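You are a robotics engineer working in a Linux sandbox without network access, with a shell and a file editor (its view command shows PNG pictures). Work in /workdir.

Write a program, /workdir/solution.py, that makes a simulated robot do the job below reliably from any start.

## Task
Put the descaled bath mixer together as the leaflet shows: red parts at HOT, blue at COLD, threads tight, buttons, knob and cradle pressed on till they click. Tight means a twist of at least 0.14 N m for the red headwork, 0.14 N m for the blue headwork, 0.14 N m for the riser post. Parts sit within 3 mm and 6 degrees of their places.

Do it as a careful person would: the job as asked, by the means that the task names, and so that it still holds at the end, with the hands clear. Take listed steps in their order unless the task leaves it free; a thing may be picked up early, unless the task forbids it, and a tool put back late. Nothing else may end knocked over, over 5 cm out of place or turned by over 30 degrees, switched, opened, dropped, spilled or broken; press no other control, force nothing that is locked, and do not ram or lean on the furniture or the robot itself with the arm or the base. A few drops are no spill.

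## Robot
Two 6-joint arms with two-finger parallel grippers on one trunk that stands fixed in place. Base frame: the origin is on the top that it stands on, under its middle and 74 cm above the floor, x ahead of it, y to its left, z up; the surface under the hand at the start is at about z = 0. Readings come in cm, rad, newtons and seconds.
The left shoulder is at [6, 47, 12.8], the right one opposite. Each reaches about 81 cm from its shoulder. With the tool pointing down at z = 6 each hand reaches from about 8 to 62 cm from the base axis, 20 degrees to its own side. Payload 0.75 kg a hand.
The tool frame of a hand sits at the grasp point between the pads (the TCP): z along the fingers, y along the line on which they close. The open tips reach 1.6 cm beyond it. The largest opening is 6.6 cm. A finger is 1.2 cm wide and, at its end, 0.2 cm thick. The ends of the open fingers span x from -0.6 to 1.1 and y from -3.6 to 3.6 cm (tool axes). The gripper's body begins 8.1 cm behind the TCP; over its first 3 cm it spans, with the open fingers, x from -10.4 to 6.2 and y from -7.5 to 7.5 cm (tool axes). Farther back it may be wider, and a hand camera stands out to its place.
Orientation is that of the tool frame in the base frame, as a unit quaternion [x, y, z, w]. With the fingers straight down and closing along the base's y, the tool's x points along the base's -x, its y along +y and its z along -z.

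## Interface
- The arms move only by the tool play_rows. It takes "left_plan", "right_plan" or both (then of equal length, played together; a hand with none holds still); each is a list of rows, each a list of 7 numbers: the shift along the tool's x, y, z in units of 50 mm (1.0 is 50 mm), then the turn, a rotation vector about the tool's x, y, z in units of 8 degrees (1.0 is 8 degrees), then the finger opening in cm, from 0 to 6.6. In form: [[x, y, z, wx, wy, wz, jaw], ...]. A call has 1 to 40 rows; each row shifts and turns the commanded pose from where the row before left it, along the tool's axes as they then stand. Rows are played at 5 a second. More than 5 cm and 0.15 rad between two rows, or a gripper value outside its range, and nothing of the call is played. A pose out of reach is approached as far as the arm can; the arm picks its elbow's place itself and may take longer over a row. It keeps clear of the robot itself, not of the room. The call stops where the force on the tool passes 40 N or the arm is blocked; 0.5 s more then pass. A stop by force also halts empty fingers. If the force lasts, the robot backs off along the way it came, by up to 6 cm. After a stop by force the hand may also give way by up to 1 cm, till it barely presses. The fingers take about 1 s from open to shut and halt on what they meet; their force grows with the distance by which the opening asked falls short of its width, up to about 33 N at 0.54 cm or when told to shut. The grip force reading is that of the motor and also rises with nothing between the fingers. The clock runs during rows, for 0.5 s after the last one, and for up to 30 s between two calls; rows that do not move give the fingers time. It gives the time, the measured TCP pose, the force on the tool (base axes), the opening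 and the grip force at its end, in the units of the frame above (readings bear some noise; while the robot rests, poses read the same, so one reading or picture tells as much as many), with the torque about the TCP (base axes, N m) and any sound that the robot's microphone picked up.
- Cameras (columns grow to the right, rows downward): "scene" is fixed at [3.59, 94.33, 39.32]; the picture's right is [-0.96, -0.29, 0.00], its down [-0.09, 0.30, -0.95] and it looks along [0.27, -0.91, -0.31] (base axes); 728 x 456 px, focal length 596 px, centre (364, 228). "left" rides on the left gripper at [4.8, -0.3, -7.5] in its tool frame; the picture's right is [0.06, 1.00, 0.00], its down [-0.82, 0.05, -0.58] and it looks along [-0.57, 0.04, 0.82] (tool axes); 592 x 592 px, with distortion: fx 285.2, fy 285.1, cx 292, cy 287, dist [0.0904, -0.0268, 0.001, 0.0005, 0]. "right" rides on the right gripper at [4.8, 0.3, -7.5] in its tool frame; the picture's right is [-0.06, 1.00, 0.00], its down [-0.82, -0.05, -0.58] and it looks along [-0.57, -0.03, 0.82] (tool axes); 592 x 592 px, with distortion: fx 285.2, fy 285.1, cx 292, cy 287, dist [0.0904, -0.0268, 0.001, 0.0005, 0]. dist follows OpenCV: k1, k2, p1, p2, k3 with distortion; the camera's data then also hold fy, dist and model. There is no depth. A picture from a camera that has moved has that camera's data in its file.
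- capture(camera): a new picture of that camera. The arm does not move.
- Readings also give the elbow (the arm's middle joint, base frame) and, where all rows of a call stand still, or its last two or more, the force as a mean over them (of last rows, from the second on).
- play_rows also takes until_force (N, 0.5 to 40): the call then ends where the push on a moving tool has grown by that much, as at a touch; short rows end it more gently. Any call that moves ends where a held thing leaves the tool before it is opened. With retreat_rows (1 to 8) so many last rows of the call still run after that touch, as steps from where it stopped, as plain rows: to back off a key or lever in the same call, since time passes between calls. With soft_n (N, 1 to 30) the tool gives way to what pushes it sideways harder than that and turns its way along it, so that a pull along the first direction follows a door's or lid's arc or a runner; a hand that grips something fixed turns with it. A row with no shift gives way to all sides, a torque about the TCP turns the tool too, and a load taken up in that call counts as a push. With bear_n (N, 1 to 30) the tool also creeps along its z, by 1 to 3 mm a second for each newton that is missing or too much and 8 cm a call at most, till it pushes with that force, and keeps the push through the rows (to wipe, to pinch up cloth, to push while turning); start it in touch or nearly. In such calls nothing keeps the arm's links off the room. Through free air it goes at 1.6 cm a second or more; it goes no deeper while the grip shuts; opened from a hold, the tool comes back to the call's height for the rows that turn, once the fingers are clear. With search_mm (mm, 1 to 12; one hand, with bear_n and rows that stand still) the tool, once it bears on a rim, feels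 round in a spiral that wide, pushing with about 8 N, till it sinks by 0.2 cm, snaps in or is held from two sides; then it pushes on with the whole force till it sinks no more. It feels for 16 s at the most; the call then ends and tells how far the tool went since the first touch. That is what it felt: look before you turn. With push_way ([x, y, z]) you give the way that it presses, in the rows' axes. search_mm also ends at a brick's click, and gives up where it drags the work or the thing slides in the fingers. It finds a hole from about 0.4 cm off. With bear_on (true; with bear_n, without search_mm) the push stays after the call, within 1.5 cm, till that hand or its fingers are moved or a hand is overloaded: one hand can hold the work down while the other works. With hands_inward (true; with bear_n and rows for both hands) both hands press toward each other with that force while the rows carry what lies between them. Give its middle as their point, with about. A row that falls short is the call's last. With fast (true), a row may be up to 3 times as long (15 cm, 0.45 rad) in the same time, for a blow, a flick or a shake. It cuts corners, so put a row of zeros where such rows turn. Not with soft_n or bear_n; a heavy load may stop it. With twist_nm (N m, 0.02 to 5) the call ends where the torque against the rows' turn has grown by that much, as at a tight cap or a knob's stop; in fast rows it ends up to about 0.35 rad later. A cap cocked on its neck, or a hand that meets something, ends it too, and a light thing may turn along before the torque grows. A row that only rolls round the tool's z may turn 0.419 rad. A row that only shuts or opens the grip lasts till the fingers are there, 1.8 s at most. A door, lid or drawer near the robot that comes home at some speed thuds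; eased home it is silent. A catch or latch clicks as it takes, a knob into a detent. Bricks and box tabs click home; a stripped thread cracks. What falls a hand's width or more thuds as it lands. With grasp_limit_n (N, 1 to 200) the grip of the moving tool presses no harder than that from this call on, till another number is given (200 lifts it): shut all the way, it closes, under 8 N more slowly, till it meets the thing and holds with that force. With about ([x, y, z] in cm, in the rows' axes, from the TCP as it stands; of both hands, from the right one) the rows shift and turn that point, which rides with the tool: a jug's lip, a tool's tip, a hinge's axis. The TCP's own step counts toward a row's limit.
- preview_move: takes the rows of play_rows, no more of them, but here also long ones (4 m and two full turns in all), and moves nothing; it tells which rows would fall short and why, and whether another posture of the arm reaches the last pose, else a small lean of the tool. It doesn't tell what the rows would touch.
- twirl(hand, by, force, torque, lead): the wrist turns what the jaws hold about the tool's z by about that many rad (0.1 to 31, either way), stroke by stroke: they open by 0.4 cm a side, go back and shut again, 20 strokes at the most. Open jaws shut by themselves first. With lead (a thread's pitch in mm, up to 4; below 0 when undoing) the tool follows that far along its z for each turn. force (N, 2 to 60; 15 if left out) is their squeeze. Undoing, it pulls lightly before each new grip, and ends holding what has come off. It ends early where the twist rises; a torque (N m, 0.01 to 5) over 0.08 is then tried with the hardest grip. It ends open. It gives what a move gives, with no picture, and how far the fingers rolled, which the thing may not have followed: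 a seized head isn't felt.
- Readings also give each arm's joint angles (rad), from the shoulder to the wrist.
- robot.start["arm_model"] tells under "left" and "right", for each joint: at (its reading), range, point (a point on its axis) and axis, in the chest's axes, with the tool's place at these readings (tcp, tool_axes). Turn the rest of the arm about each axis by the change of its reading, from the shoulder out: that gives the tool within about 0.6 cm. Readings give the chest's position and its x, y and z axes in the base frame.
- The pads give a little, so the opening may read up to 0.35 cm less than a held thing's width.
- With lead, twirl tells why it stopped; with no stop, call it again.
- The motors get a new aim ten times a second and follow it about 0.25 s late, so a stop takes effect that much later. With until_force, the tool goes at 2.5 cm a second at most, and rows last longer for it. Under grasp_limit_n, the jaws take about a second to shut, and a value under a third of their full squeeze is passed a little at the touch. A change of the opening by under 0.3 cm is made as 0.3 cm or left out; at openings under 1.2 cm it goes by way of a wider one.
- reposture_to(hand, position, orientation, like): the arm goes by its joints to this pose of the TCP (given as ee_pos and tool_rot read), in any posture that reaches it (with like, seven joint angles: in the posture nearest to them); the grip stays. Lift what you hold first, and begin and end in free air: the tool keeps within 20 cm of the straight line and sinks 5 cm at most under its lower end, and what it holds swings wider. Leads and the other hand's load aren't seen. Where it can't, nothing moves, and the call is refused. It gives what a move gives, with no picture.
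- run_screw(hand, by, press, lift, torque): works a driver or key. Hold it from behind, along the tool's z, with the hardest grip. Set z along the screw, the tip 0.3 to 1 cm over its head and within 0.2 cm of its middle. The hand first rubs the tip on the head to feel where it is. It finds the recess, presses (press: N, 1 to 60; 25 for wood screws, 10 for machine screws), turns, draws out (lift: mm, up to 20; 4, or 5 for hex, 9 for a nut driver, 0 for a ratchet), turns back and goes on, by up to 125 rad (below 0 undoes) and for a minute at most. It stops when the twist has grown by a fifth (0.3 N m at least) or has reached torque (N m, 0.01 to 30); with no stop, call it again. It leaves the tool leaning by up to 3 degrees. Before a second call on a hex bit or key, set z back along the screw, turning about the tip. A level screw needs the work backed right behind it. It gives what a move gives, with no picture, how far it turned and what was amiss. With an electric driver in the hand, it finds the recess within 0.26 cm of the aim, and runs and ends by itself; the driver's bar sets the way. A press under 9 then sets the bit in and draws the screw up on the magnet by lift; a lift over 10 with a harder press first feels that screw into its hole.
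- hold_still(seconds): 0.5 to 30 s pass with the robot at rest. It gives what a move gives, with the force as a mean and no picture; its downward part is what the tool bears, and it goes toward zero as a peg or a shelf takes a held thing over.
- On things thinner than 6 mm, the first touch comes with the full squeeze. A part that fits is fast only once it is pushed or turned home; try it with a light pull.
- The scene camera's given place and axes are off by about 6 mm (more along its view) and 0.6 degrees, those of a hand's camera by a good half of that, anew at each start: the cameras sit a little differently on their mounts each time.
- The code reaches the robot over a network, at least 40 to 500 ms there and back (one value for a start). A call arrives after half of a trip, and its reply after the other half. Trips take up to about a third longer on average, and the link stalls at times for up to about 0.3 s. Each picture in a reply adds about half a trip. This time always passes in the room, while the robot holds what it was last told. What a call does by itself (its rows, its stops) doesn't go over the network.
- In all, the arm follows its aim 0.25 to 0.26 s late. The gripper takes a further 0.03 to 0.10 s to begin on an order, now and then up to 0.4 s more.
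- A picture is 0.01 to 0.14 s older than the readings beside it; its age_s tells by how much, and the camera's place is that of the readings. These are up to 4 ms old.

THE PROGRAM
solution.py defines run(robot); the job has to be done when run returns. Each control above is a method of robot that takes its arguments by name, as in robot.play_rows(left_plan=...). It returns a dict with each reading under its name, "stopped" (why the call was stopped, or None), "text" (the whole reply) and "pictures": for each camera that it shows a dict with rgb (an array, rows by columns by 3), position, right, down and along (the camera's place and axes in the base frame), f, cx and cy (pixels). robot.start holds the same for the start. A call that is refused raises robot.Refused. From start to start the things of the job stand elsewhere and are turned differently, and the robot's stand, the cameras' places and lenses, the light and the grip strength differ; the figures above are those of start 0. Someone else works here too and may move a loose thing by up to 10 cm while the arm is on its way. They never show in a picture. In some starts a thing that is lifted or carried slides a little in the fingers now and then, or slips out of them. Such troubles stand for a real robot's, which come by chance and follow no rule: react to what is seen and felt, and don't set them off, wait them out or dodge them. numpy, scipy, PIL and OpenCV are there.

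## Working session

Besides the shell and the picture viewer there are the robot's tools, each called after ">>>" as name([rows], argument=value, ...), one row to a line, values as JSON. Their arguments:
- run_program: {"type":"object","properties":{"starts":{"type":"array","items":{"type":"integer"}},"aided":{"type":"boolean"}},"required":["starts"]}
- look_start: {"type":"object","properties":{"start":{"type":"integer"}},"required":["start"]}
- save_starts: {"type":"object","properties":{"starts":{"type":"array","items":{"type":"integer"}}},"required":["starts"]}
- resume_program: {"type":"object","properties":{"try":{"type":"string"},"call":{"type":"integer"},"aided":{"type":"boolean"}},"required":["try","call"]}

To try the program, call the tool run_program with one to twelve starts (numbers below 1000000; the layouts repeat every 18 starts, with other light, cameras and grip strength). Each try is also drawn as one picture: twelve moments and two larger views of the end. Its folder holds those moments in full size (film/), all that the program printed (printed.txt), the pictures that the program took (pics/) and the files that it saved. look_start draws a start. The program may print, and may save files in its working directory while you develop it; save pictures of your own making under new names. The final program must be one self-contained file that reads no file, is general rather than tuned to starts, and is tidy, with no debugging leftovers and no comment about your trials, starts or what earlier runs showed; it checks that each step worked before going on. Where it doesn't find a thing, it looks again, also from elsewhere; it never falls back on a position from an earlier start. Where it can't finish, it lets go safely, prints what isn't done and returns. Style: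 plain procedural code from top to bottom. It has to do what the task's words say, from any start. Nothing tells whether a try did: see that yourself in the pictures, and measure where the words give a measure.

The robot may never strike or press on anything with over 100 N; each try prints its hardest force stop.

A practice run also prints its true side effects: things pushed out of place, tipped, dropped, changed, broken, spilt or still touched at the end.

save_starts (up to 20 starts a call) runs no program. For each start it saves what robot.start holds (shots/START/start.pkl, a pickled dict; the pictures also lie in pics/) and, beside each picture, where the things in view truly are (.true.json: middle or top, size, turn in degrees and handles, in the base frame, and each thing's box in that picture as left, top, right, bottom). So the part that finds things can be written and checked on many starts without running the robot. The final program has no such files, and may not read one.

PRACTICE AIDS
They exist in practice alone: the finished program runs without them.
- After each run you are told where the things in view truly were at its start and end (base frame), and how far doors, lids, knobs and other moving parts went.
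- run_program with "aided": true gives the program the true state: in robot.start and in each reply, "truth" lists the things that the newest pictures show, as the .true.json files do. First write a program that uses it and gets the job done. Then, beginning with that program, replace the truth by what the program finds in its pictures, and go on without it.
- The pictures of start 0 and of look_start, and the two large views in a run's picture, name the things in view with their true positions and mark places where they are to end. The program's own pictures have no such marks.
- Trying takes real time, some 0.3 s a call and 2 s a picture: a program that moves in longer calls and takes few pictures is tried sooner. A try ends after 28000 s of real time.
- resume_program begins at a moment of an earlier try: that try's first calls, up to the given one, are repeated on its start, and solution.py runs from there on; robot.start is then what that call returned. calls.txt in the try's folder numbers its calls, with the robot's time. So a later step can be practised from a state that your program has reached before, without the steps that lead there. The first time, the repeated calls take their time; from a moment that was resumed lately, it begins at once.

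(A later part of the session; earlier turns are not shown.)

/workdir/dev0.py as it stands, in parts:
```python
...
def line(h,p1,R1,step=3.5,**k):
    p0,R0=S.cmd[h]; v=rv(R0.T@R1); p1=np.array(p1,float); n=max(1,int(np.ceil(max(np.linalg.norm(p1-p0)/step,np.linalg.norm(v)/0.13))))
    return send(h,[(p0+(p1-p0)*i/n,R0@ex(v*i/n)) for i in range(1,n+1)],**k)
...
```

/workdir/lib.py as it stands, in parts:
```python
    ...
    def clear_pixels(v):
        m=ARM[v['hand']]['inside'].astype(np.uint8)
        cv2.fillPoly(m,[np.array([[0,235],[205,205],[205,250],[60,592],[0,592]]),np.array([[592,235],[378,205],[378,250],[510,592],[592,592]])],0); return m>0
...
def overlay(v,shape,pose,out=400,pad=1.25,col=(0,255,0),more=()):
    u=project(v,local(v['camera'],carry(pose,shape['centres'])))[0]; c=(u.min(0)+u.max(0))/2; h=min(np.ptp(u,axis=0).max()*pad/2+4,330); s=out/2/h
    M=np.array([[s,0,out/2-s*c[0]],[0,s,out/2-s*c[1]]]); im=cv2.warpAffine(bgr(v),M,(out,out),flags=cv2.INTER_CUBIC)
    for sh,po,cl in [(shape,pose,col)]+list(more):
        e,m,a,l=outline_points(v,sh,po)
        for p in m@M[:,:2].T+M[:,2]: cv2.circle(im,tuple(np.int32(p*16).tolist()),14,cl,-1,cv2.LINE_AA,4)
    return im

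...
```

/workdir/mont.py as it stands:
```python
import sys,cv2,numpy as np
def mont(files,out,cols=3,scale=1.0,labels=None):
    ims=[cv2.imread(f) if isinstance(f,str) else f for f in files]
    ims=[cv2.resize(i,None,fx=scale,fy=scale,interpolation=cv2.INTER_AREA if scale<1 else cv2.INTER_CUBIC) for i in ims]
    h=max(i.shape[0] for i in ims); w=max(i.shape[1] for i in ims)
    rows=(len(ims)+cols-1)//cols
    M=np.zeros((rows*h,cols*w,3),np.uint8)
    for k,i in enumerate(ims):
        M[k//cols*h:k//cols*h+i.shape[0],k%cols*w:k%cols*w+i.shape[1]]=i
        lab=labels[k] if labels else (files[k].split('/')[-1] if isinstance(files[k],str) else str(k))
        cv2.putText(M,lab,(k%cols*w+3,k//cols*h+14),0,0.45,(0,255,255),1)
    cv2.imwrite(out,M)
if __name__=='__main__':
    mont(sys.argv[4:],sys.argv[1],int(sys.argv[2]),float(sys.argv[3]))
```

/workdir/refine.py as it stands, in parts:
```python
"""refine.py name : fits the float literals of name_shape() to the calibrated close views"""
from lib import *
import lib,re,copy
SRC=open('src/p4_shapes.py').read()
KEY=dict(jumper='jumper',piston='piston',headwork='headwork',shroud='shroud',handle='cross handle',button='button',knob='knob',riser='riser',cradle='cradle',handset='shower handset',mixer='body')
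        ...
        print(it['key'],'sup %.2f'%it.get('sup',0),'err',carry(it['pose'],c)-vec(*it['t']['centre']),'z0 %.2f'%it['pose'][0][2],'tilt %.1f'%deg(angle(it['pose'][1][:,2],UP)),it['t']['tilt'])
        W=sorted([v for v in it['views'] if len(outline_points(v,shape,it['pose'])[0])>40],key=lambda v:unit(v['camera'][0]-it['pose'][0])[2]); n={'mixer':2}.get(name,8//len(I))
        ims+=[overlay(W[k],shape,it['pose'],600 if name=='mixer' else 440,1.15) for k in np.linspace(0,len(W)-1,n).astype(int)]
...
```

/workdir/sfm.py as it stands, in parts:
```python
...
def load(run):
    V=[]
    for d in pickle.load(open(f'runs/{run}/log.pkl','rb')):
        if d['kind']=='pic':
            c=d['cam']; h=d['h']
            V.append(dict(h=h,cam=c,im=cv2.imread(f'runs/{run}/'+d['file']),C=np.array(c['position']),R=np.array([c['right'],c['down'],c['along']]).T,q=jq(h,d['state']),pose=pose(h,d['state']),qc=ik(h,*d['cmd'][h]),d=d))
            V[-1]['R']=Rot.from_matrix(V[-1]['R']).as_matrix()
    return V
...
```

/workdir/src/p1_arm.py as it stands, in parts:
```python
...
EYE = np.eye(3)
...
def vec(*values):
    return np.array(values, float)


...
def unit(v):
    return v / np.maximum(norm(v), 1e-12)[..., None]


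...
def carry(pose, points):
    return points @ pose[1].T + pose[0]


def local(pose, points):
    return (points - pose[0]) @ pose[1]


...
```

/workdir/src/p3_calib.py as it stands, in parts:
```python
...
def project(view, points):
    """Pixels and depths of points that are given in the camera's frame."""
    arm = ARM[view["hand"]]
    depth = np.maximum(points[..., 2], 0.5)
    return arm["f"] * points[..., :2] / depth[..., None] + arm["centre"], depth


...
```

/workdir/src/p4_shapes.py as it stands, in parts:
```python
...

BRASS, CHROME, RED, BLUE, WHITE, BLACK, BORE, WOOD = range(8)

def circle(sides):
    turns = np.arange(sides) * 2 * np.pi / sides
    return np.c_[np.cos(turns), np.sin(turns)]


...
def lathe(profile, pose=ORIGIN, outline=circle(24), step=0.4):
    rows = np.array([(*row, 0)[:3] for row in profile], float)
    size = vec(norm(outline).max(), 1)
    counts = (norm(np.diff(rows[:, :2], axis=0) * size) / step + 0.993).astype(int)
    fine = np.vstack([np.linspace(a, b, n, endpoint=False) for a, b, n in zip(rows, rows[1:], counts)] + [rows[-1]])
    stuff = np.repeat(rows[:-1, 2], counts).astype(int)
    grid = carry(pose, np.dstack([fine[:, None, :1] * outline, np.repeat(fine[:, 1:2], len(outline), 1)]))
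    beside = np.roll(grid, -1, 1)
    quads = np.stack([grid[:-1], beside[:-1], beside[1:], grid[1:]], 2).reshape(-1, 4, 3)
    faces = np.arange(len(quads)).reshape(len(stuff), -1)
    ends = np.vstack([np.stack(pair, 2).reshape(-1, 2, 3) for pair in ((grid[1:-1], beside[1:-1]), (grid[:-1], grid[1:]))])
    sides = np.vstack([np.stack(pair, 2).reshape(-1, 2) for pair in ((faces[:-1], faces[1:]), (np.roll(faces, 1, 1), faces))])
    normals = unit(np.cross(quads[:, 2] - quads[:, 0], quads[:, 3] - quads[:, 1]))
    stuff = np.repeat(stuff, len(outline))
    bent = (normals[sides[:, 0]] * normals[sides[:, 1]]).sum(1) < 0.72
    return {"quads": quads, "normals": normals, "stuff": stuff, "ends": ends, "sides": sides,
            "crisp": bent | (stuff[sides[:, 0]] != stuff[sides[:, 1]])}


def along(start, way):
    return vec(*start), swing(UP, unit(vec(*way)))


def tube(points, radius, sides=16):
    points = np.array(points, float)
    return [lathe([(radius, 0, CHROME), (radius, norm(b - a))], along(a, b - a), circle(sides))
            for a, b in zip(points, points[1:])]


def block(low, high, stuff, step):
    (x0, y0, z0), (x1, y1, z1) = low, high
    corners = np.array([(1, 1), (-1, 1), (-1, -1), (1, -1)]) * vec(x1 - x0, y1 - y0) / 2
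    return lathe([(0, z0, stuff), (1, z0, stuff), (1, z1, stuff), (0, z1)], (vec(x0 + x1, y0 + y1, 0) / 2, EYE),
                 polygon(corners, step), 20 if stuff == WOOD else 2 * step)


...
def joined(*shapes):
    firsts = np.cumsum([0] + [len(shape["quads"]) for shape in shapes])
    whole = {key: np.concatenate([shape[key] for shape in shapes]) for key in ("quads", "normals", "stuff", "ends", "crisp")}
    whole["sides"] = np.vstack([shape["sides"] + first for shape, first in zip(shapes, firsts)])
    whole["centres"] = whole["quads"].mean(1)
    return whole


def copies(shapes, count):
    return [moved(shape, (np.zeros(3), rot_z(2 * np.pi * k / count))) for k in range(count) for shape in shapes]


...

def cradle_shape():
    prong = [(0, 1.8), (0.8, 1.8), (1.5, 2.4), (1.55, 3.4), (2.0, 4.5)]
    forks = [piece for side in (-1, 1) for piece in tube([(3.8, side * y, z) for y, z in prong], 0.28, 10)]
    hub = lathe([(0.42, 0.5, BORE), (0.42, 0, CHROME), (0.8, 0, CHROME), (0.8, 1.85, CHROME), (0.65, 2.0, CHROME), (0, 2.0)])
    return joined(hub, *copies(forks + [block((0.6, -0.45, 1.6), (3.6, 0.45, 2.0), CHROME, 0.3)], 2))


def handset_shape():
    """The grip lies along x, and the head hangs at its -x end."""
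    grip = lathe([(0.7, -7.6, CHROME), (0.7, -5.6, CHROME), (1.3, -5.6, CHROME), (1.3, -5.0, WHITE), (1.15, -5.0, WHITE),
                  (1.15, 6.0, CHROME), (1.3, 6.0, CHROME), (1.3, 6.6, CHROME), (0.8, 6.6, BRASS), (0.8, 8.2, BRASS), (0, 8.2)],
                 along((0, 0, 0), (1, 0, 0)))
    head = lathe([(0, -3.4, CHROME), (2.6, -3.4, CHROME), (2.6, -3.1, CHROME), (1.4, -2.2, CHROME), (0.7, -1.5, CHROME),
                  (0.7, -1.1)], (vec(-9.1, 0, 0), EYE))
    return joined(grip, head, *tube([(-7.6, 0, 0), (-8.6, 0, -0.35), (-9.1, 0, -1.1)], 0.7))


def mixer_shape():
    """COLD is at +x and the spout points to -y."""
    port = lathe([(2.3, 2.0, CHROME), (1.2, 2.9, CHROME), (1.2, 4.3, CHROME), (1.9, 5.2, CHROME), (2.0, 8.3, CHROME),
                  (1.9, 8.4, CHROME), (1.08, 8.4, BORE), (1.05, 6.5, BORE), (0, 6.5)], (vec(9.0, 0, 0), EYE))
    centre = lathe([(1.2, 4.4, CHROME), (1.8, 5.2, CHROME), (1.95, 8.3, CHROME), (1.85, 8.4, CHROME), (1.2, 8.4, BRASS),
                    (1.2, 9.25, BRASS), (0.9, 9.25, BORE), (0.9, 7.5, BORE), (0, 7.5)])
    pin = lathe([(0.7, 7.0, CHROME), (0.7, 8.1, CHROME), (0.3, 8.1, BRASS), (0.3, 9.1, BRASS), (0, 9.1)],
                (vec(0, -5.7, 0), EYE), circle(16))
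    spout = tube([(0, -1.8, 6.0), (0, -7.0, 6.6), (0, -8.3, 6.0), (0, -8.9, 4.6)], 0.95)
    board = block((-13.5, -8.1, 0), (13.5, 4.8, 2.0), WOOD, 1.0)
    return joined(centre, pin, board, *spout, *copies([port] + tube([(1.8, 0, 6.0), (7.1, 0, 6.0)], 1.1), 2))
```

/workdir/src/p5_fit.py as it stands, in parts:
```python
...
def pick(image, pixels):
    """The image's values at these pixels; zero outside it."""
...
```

View /workdir/v/mixer.png

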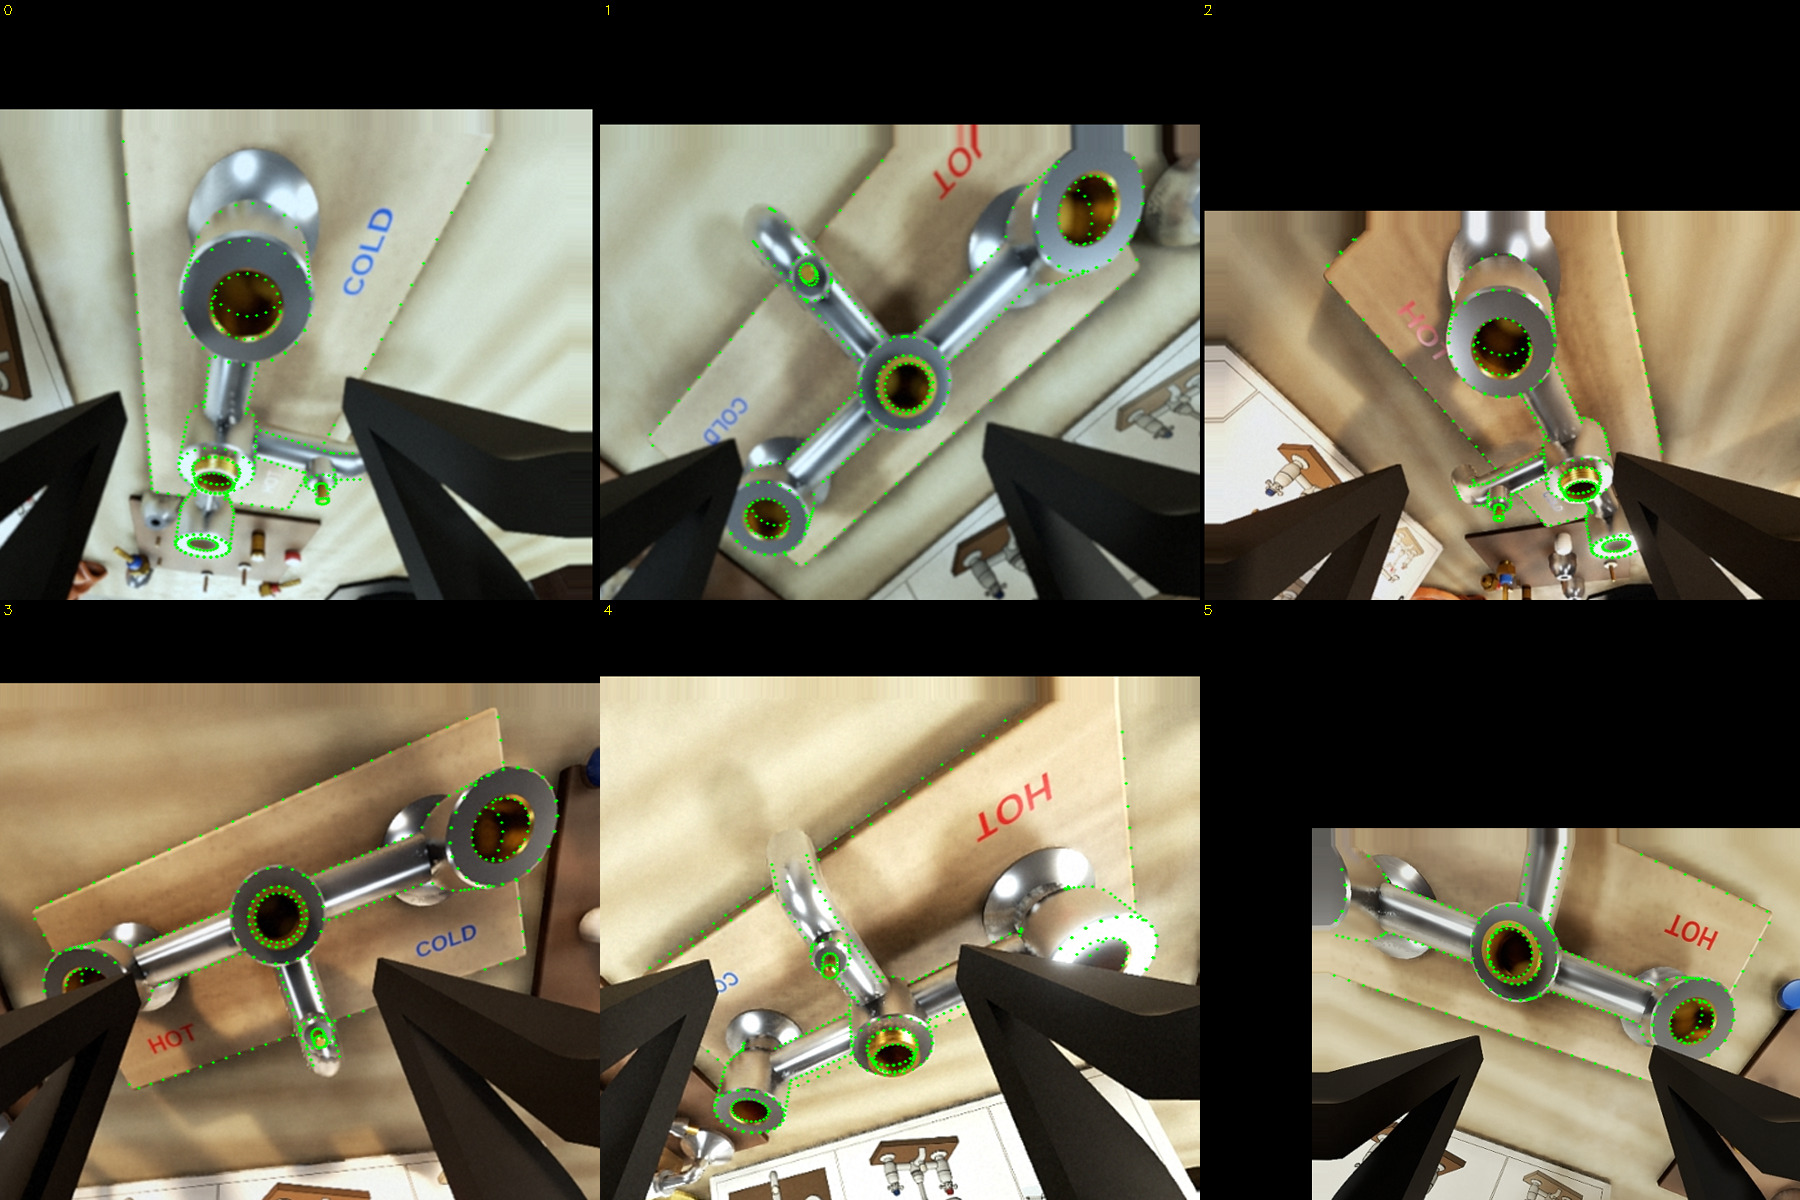

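```bash
cd /workdir && python3 - <<'E'
s=open('src/p4_shapes.py').read()
s=s.replace('''    return {"quads": quads, "normals": normals, "stuff": stuff, "ends": ends, "sides": sides,
            "crisp": bent | (stuff[sides[:, 0]] != stuff[sides[:, 1]])}''','''    return {"quads": quads, "normals": normals, "stuff": stuff, "ends": ends, "sides": sides,
            "crisp": bent & (stuff[sides[:, 0]] < BLACK) | (stuff[sides[:, 0]] != stuff[sides[:, 1]])}''')
s=s.replace("BRASS, CHROME, RED, BLUE, WHITE, BLACK, BORE, WOOD = range(8)","BRASS, CHROME, RED, BLUE, WHITE, WOOD, BLACK, BORE = range(8)")
a=s.index('def cradle_shape')
s=s[:a]+'''def cradle_shape():
    prong = [(0, 1.8), (0.95, 1.85), (1.48, 2.3), (1.48, 3.55), (2.02, 4.47)]
    forks = [piece for side in (-1, 1) for piece in tube([(3.8, side * y, z) for y, z in prong], 0.28, 10)]
    hub = lathe([(0.42, 0.5, BORE), (0.42, 0, CHROME), (0.9, 0, CHROME), (0.9, 1.78, CHROME), (0.7, 2.0, CHROME), (0, 2.0)])
    return joined(hub, *copies(forks + [block((0.6, -0.42, 1.7), (3.6, 0.42, 2.0), CHROME, 0.3)], 2))


def handset_shape():
    """The grip lies along x, and the head hangs at its -x end."""
    a,b,c,d,r,R,e,f=5.5,5.0,5.85,6.6,1.1,1.28,0.8,8.15
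    grip = lathe([(0.63, -7.6, CHROME), (0.63, -a, CHROME), (R, -a, CHROME), (R, -b, CHROME), (r, -b, WHITE),
                  (r, c, CHROME), (R, c, CHROME), (R, d, CHROME), (e, d, BRASS), (e, f, BRASS), (0, f)],
                 along((0, 0, 0), (1, 0, 0)))
    g=3.3
    head = lathe([(0, -g, CHROME), (2.6, -g, CHROME), (2.6, -2.95, CHROME), (1.25, -2.25, CHROME), (0.68, -1.5, CHROME),
                  (0.63, -1.1)], (vec(-9.15, 0, 0), EYE))
    return joined(grip, head, *tube([(-7.6, 0, 0), (-8.7, 0, -0.25), (-9.15, 0, -1.1)], 0.63))


def mixer_shape():
    """COLD is at +x and the spout points to -y."""
    a,b,c,d,e,f,g,h,i,j,k,l,m=8.4,1.08,2.0,8.2,1.2,9.0,0.9,0.75,8.1,0.3,9.2,2.0,5.6
    port = lathe([(2.3, 2, CHROME), (2.3, 2.2, CHROME), (1.25, 2.9, CHROME), (1.25, 4.2, CHROME), (c, 5.2, CHROME),
                  (c, a, CHROME), (b, a, BORE), (b, 6, BORE), (0, 6)], (vec(9.0, 0, 0), EYE))
    centre = lathe([(1.2, 4.2, CHROME), (l, 4.9, CHROME), (l, d, CHROME), (e, d, BRASS),
                    (e, f, BRASS), (g, f, BORE), (g, 7, BORE), (0, 7)])
    pin = lathe([(h, 7, CHROME), (h, i, CHROME), (j, i, BRASS), (j, k, BRASS), (0, k)],
                (vec(0, -5.6, 0), EYE), circle(16))
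    spout = tube([(0, -1.8, 6.0), (0, -6.5, 6.7), (0, -8.3, 6.3), (0, -9.1, 4.7)], 0.95)
    board = block((-13.5, -7.7, 0), (13.5, 5.3, 2), WOOD, 1)
    return joined(centre, pin, board, *spout, *copies([port] + tube([(2, 0, m), (7, 0, m)], 1.1), 2))
'''
open('src/p4_shapes.py','w').write(s)
s=open('refine.py').read()
s=s.replace("        W=sorted(","        if name=='mixer': ims+=[overlay(v,joined(lathe([(3,2),(3,10)],(vec(x,y,0),EYE))),it['pose'],600,1,col=(0,0,0),more=[(shape,it['pose'],(0,255,0))]) for x,y in((0,-3),(-9,0)) for v in sorted([v for v in it['views'] if pick(clear_pixels(v),project(v,local(v['camera'],carry(it['pose'],np.array([[x,y,8],[x,y,3],[x,y+2,8],[x,y-2,8]]))))[0]).all()],key=lambda v:unit(v['camera'][0]-carry(it['pose'],vec(x,y,8)))[2])[:1]]; continue\n        W=sorted(")
open('refine.py','w').write(s)
s=open('lib.py').read()
s=s.replace("    for sh,po,cl in [(shape,pose,col)]+list(more):","    for sh,po,cl in [(shape,pose,col)]*any(col)+list(more):")
open('lib.py','w').write(s)
E
(python3 refine.py mixer "(0.3,0.2,0.15,0.1,0.1)" 0.15 > a.txt 2>&1 & (python3 refine.py cradle "()" 0.15; python3 refine.py handset "(0.3,0.2,0.15,0.1)" 0.15) > b.txt 2>&1; wait); cat a.txt b.txt; python3 mont.py v/a.png 1 0.9 v/cradle.png v/handset.png
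```

```text
def mixer_shape():
    """COLD is at +x and the spout points to -y."""
    a,b,c,d,e,f,g,h,i,j,k,l,m=8.45,1.06,2.06,8.25,1.23,9.05,0.95,0.81,8.09,0.29,9.16,1.96,5.74
    port = lathe([(2.30, 2, CHROME), (2.73, 2.48, CHROME), (1.37, 3.16, CHROME), (1.37, 4.14, CHROME), (c, 5.79, CHROME),
                  (c, a, CHROME), (b, a, BORE), (b, 6, BORE), (0, 6)], (vec(9.02, 0, 0), EYE))
    centre = lathe([(1.20, 4.20, CHROME), (l, 4.80, CHROME), (l, d, CHROME), (e, d, BRASS),
                    (e, f, BRASS), (g, f, BORE), (g, 7, BORE), (0, 7)])
    pin = lathe([(h, 7, CHROME), (h, i, CHROME), (j, i, BRASS), (j, k, BRASS), (0, k)],
                (vec(0, -5.62, 0), EYE), circle(16))
    spout = tube([(0, -1.83, 5.72), (0, -6.67, 6.30), (0, -7.99, 6.03), (0, -8.77, 4.53)], 1.05)
    board = block((-13.55, -7.66, 0), (13.53, 5.28, 2), WOOD, 1)
    return joined(centre, pin, board, *spout, *copies([port] + tube([(2, 0, m), (7, 0, m)], 1.09), 2))

rms view shift 0.024
size [27.08 14.99  9.16] c [-0.01 -2.21  4.58]
('005_start0', (33.8, 4.1, 4.6)) sup 0.64 err [ 0.61 -0.4  -0.17] z0 -0.15 tilt 0.2 0
('005_start2', (27.8, -1.1, 4.6)) sup 0.68 err [ 0.29 -0.18 -0.03] z0 0.00 tilt 0.3 0
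('005_start11', (25.8, 0.8, 4.6)) sup 0.69 err [ 0.9  -0.06  0.08] z0 0.10 tilt 0.2 0
size [8.16 4.5  4.6 ] c [0.  0.  2.3]
('006_start1', (37.5, -32.3, 3.1)) sup 0.00 err [0.33 0.07 0.08] z0 0.87 tilt 0.1 0
('006_start14', (37.7, -34.3, 3.1)) sup 0.00 err [0.21 0.52 0.12] z0 0.91 tilt 0.1 0
def handset_shape():
    """The grip lies along x, and the head hangs at its -x end."""
    a,b,c,d,r,R,e,f=5.67,4.94,5.89,6.64,1.10,1.12,0.79,8.11
    grip = lathe([(0.61, -7.60, CHROME), (0.65, -a, CHROME), (R, -a, CHROME), (R, -b, CHROME), (r, -b, WHITE),
                  (r, c, CHROME), (R, c, CHROME), (R, d, CHROME), (e, d, BRASS), (e, f, BRASS), (0, f)],
                 along((0, 0, 0), (1, 0, 0)))
    g=3.06
    head = lathe([(0, -g, CHROME), (2.46, -g, CHROME), (2.63, -2.93, CHROME), (1.23, -2.24, CHROME), (0.69, -1.50, CHROME),
                  (0.63, -1.10)], (vec(-9.07, 0, 0), EYE))
    return joined(grip, head, *tube([(-7.61, 0, 0), (-8.68, 0, --0.02), (-9.17, 0, -1.09)], 0.62))
rms view shift 0.018
size [19.8   5.25  4.18] c [-1.79  0.   -0.97]
('006_start1', (43.9, -26.0, 3.4)) sup 0.70 err [0.32 0.18 0.17] z0 4.53 tilt 7.2 7
('006_start14', (44.4, -28.3, 3.4)) sup 0.68 err [0.14 0.65 0.22] z0 4.58 tilt 5.8 6
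```

View /workdir/v/mixer.png

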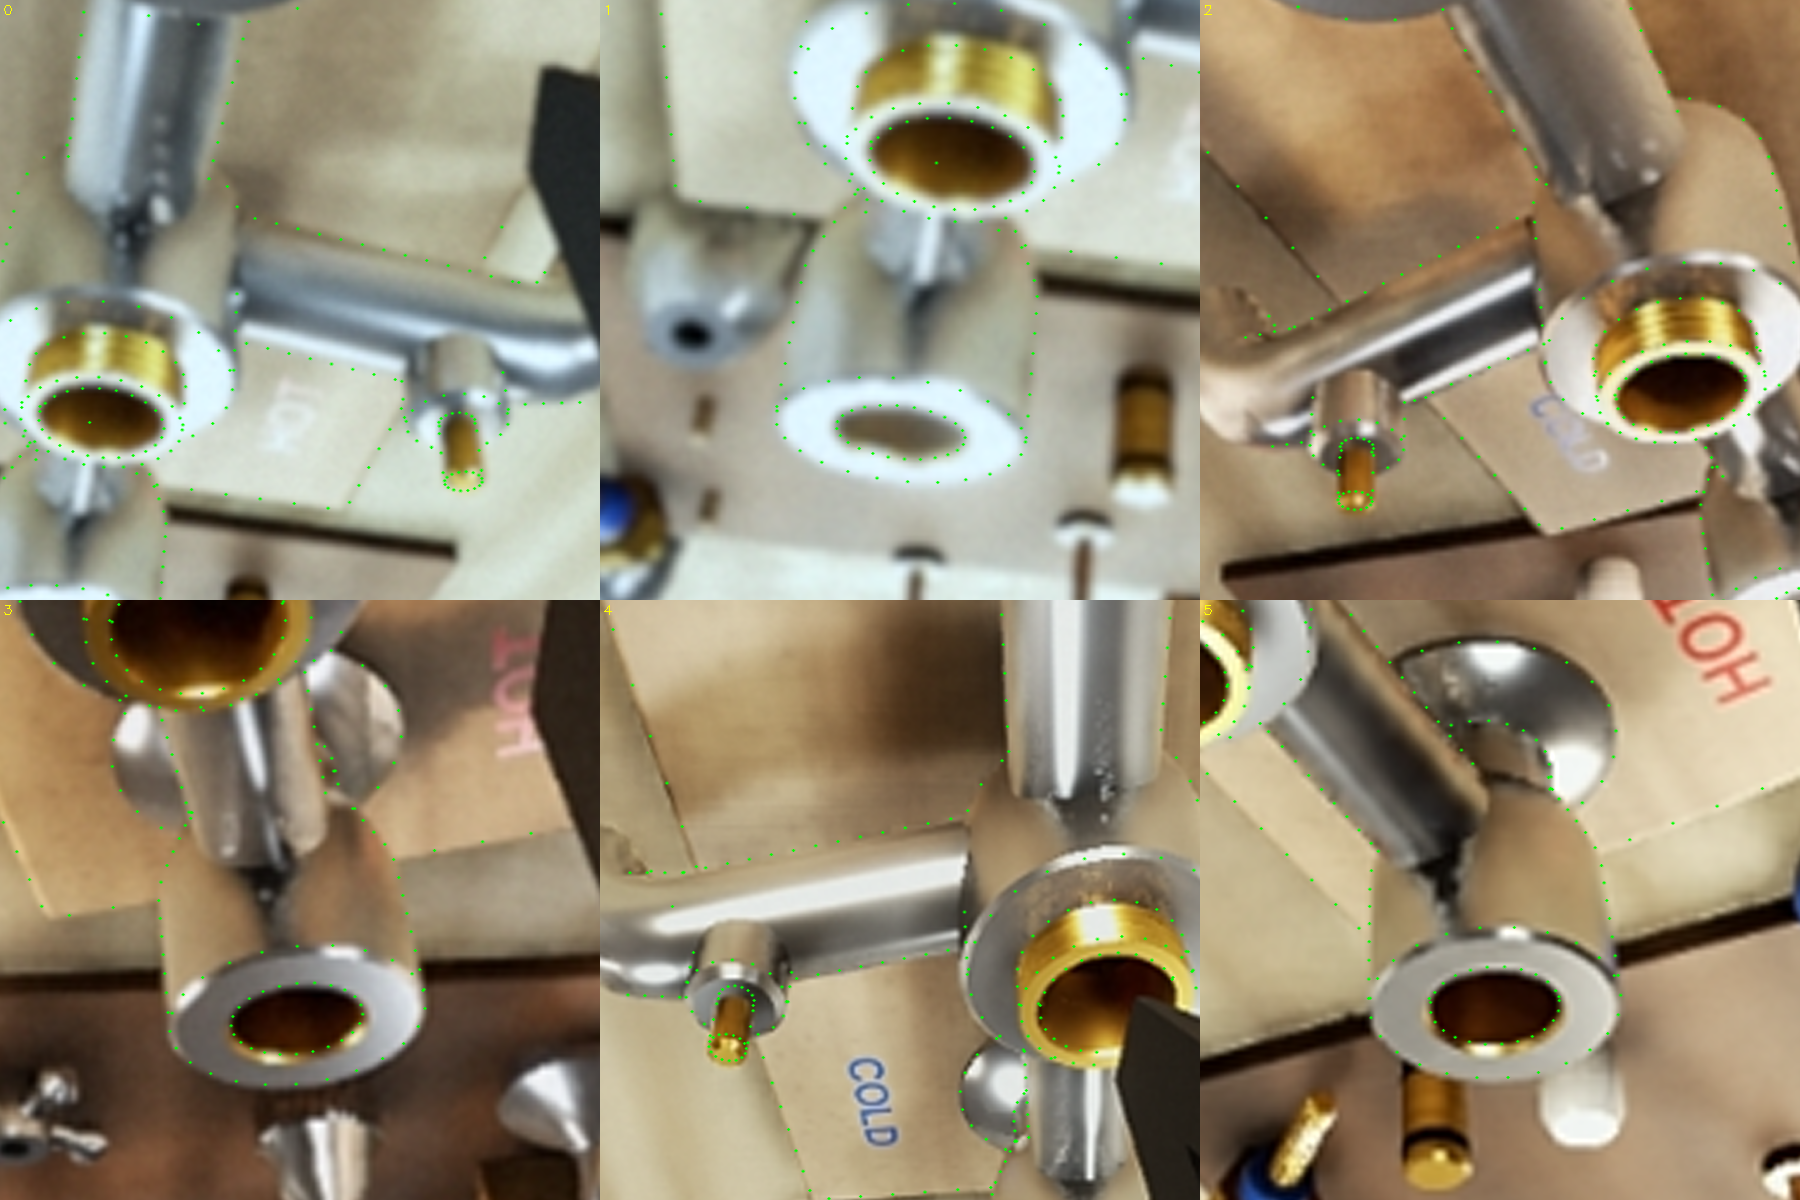

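View /workdir/v/a.png

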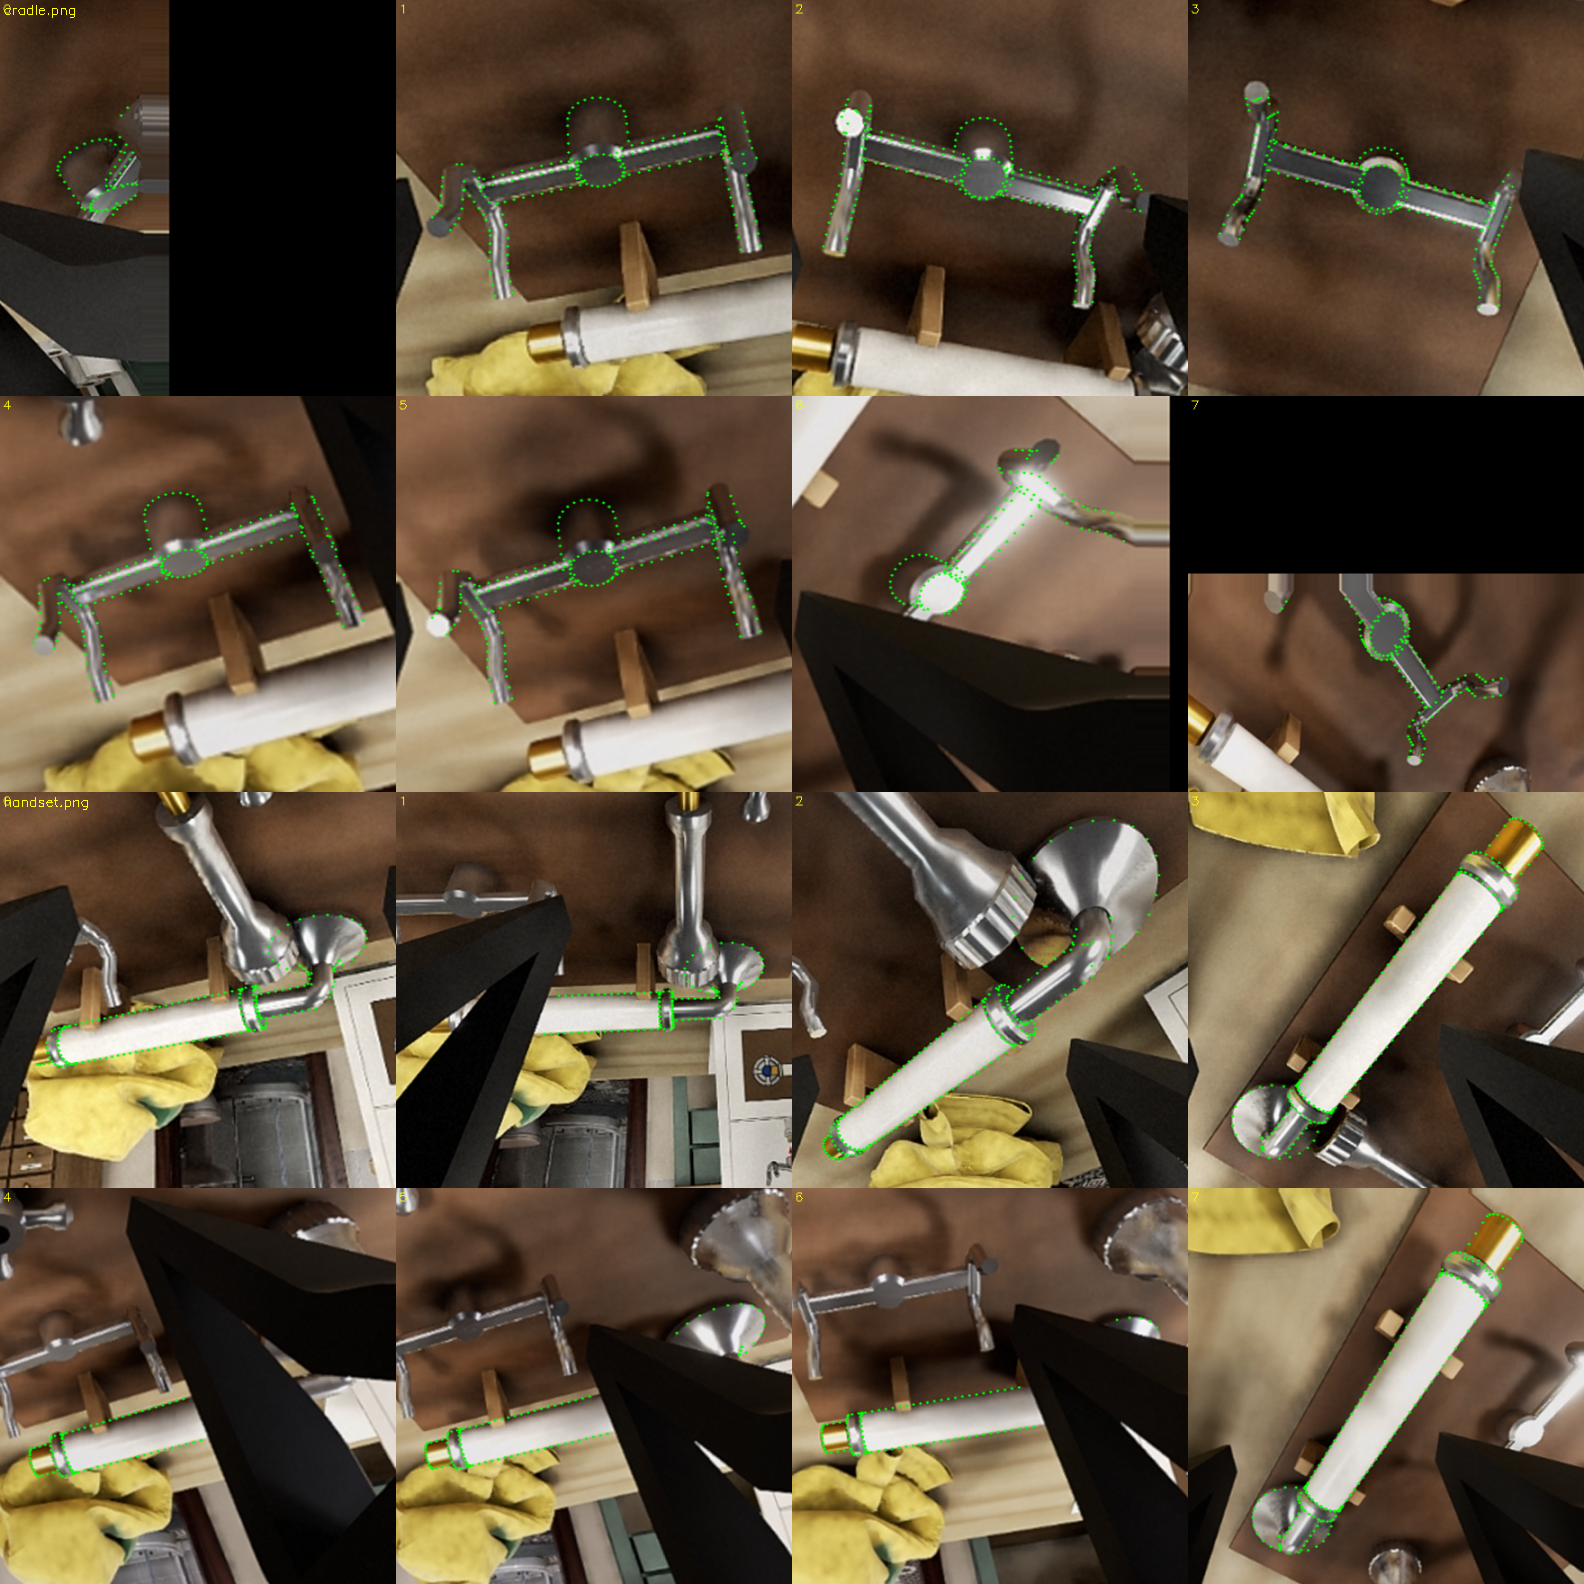

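```bash
cd /workdir && python3 - <<'E'
s=open('src/p4_shapes.py').read()
a=s.index('def handset_shape')
s=s[:a]+'''def handset_shape():
    """The grip lies along x, and the head hangs at its -x end."""
    grip = lathe([(0.63, -7.6, CHROME), (0.63, -5.7, CHROME), (1.12, -5.7, CHROME), (1.28, -5.3, CHROME), (1.1, -4.95, WHITE),
                  (1.1, 5.9, CHROME), (1.28, 6.25, CHROME), (1.12, 6.64, CHROME), (0.8, 6.64, BRASS), (0.8, 8.15, BRASS),
                  (0, 8.15)], along((0, 0, 0), (1, 0, 0)))
    head = lathe([(0, -3.4, CHROME), (2.5, -3.4, CHROME), (2.62, -2.95, CHROME), (1.23, -2.25, CHROME), (0.68, -1.5, CHROME),
                  (0.63, -1.1)], (vec(-9.1, 0, 0), EYE))
    return joined(grip, head, *tube([(-7.6, 0, 0), (-8.65, 0, -0.15), (-9.1, 0, -1.1)], 0.63))


def mixer_shape():
    """COLD is at +x and the spout points to -y."""
    port = lathe([(2.6, 2, CHROME), (2.6, 2.35, CHROME), (1.35, 3.15, CHROME), (1.35, 4.15, CHROME), (2.05, 5.7, CHROME),
                  (2.05, 8.47, CHROME), (1.06, 8.47, BORE), (1.06, 6, BORE), (0, 6)], (vec(9, 0, 0), EYE))
    centre = lathe([(1.2, 4.2, CHROME), (1.96, 4.8, CHROME), (1.96, 8.27, CHROME), (1.23, 8.27, BRASS), (1.23, 9.08, BRASS),
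                    (0.94, 9.08, BORE), (0.94, 7, BORE), (0, 7)])
    pin = lathe([(0.8, 7, CHROME), (0.8, 8.1, CHROME), (0.29, 8.1, BRASS), (0.29, 9.2, BRASS), (0, 9.2)],
                (vec(0, -5.6, 0), EYE), circle(16))
    spout = tube([(0, -1.8, 5.7), (0, -6.7, 6.3), (0, -8.1, 6.0), (0, -8.85, 4.55)], 1.05)
    board = block((-13.5, -7.68, 0), (13.5, 5.3, 2), WOOD, 1)
    return joined(centre, pin, board, *spout, *copies([port] + tube([(2, 0, 5.74), (7, 0, 5.74)], 1.1), 2))
'''
open('src/p4_shapes.py','w').write(s)
import pickle,numpy as np
np.set_printoptions(precision=3,suppress=True)
for k,p in pickle.load(open('inst_handset.pkl','rb')).items(): print(k,p[0],p[1][2])
E
ls runs/003_start0/pics/ | head -60; python3 mont.py v/a.png 3 1 runs/003_start0/pics/013_right.png runs/003_start0/pics/015_right.png runs/003_start0/pics/018_right.png
```

```text
('006_start1', (43.9, -26.0, 3.4)) [ 44.455 -27.605   4.526] [-0.002  0.125  0.992]
('006_start14', (44.4, -28.3, 3.4)) [ 44.721 -29.443   4.58 ] [-0.     0.101  0.995]
000_left.json
000_left.png
000_right.json
000_right.png
000_scene.json
000_scene.png
006_right.json
006_right.png
009_right.json
009_right.png
011_right.json
011_right.png
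013_right.json
013_right.png
015_right.json
015_right.png
018_right.json
018_right.png
```

View /workdir/v/a.png

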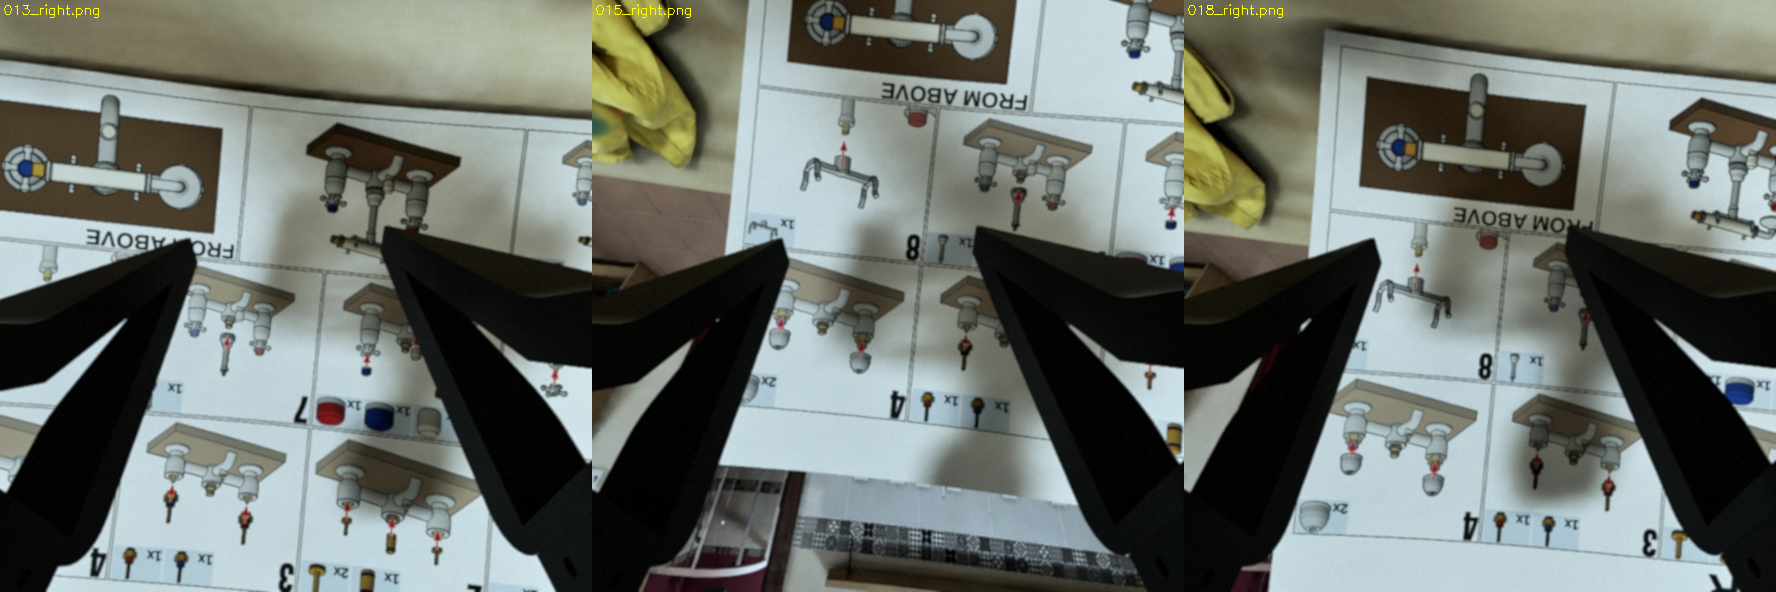

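```bash
cd /workdir && python3 - <<'E'
from lib import *
ims=[]
for n,c in (('018',[(1367-1184,78),(1586-1184,105),(1574-1184,209),(1360-1184,186)]),):
    j=json.load(open(f'runs/003_start0/pics/{n}_right.json')); im=cv2.imread(f'runs/003_start0/pics/{n}_right.png')
    K=np.array([[j['f'],0,j['cx']],[0,j['fy'],j['cy']],[0,0,1]]); d=vec(*j['dist'])
    c=cv2.cornerSubPix(cv2.cvtColor(im,cv2.COLOR_BGR2GRAY),np.float32(c)[:,None],(4,4),(-1,-1),(3,30,0.01))
    cu=cv2.undistortPoints(c,K,d)[:,0]
    H=cv2.getPerspectiveTransform(np.float32([(13.5,-7.68),(-13.5,-7.68),(-13.5,5.3),(13.5,5.3)]),cu)
    s=64; X,Y=np.meshgrid(np.arange(-14*s,14*s)/s,-np.arange(-6*s,8*s)/s); P=np.dstack([X,Y,X*0+1])@H.T
    u=cv2.projectPoints(P.reshape(-1,3),np.zeros(3),np.zeros(3),K,d)[0].reshape(*X.shape,2).astype(np.float32)
    o=cv2.remap(im,u,None,cv2.INTER_LANCZOS4); o=(255*(o/o.max())**.75).astype(np.uint8)
    for x in range(-13,14):
        cv2.line(o,((x+14)*s,int(5.9*s)),((x+14)*s,int(6.1*s)),(0,0,255),1); cv2.putText(o,str(x),((x+14)*s-8,int(6.45*s)),0,.5,(0,0,255))
    cv2.imwrite('v/a.png',o)
E
```

```text
Traceback (most recent call last):
  File "<stdin>", line 6, in <module>
cv2.error: OpenCV(4.12.0) :-1: error: (-5:Bad argument) in function 'cornerSubPix'
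> Overload resolution failed:
>  - Layout of the output array corners is incompatible with cv::Mat
>  - Expected Ptr<cv::UMat> for argument 'corners'
```

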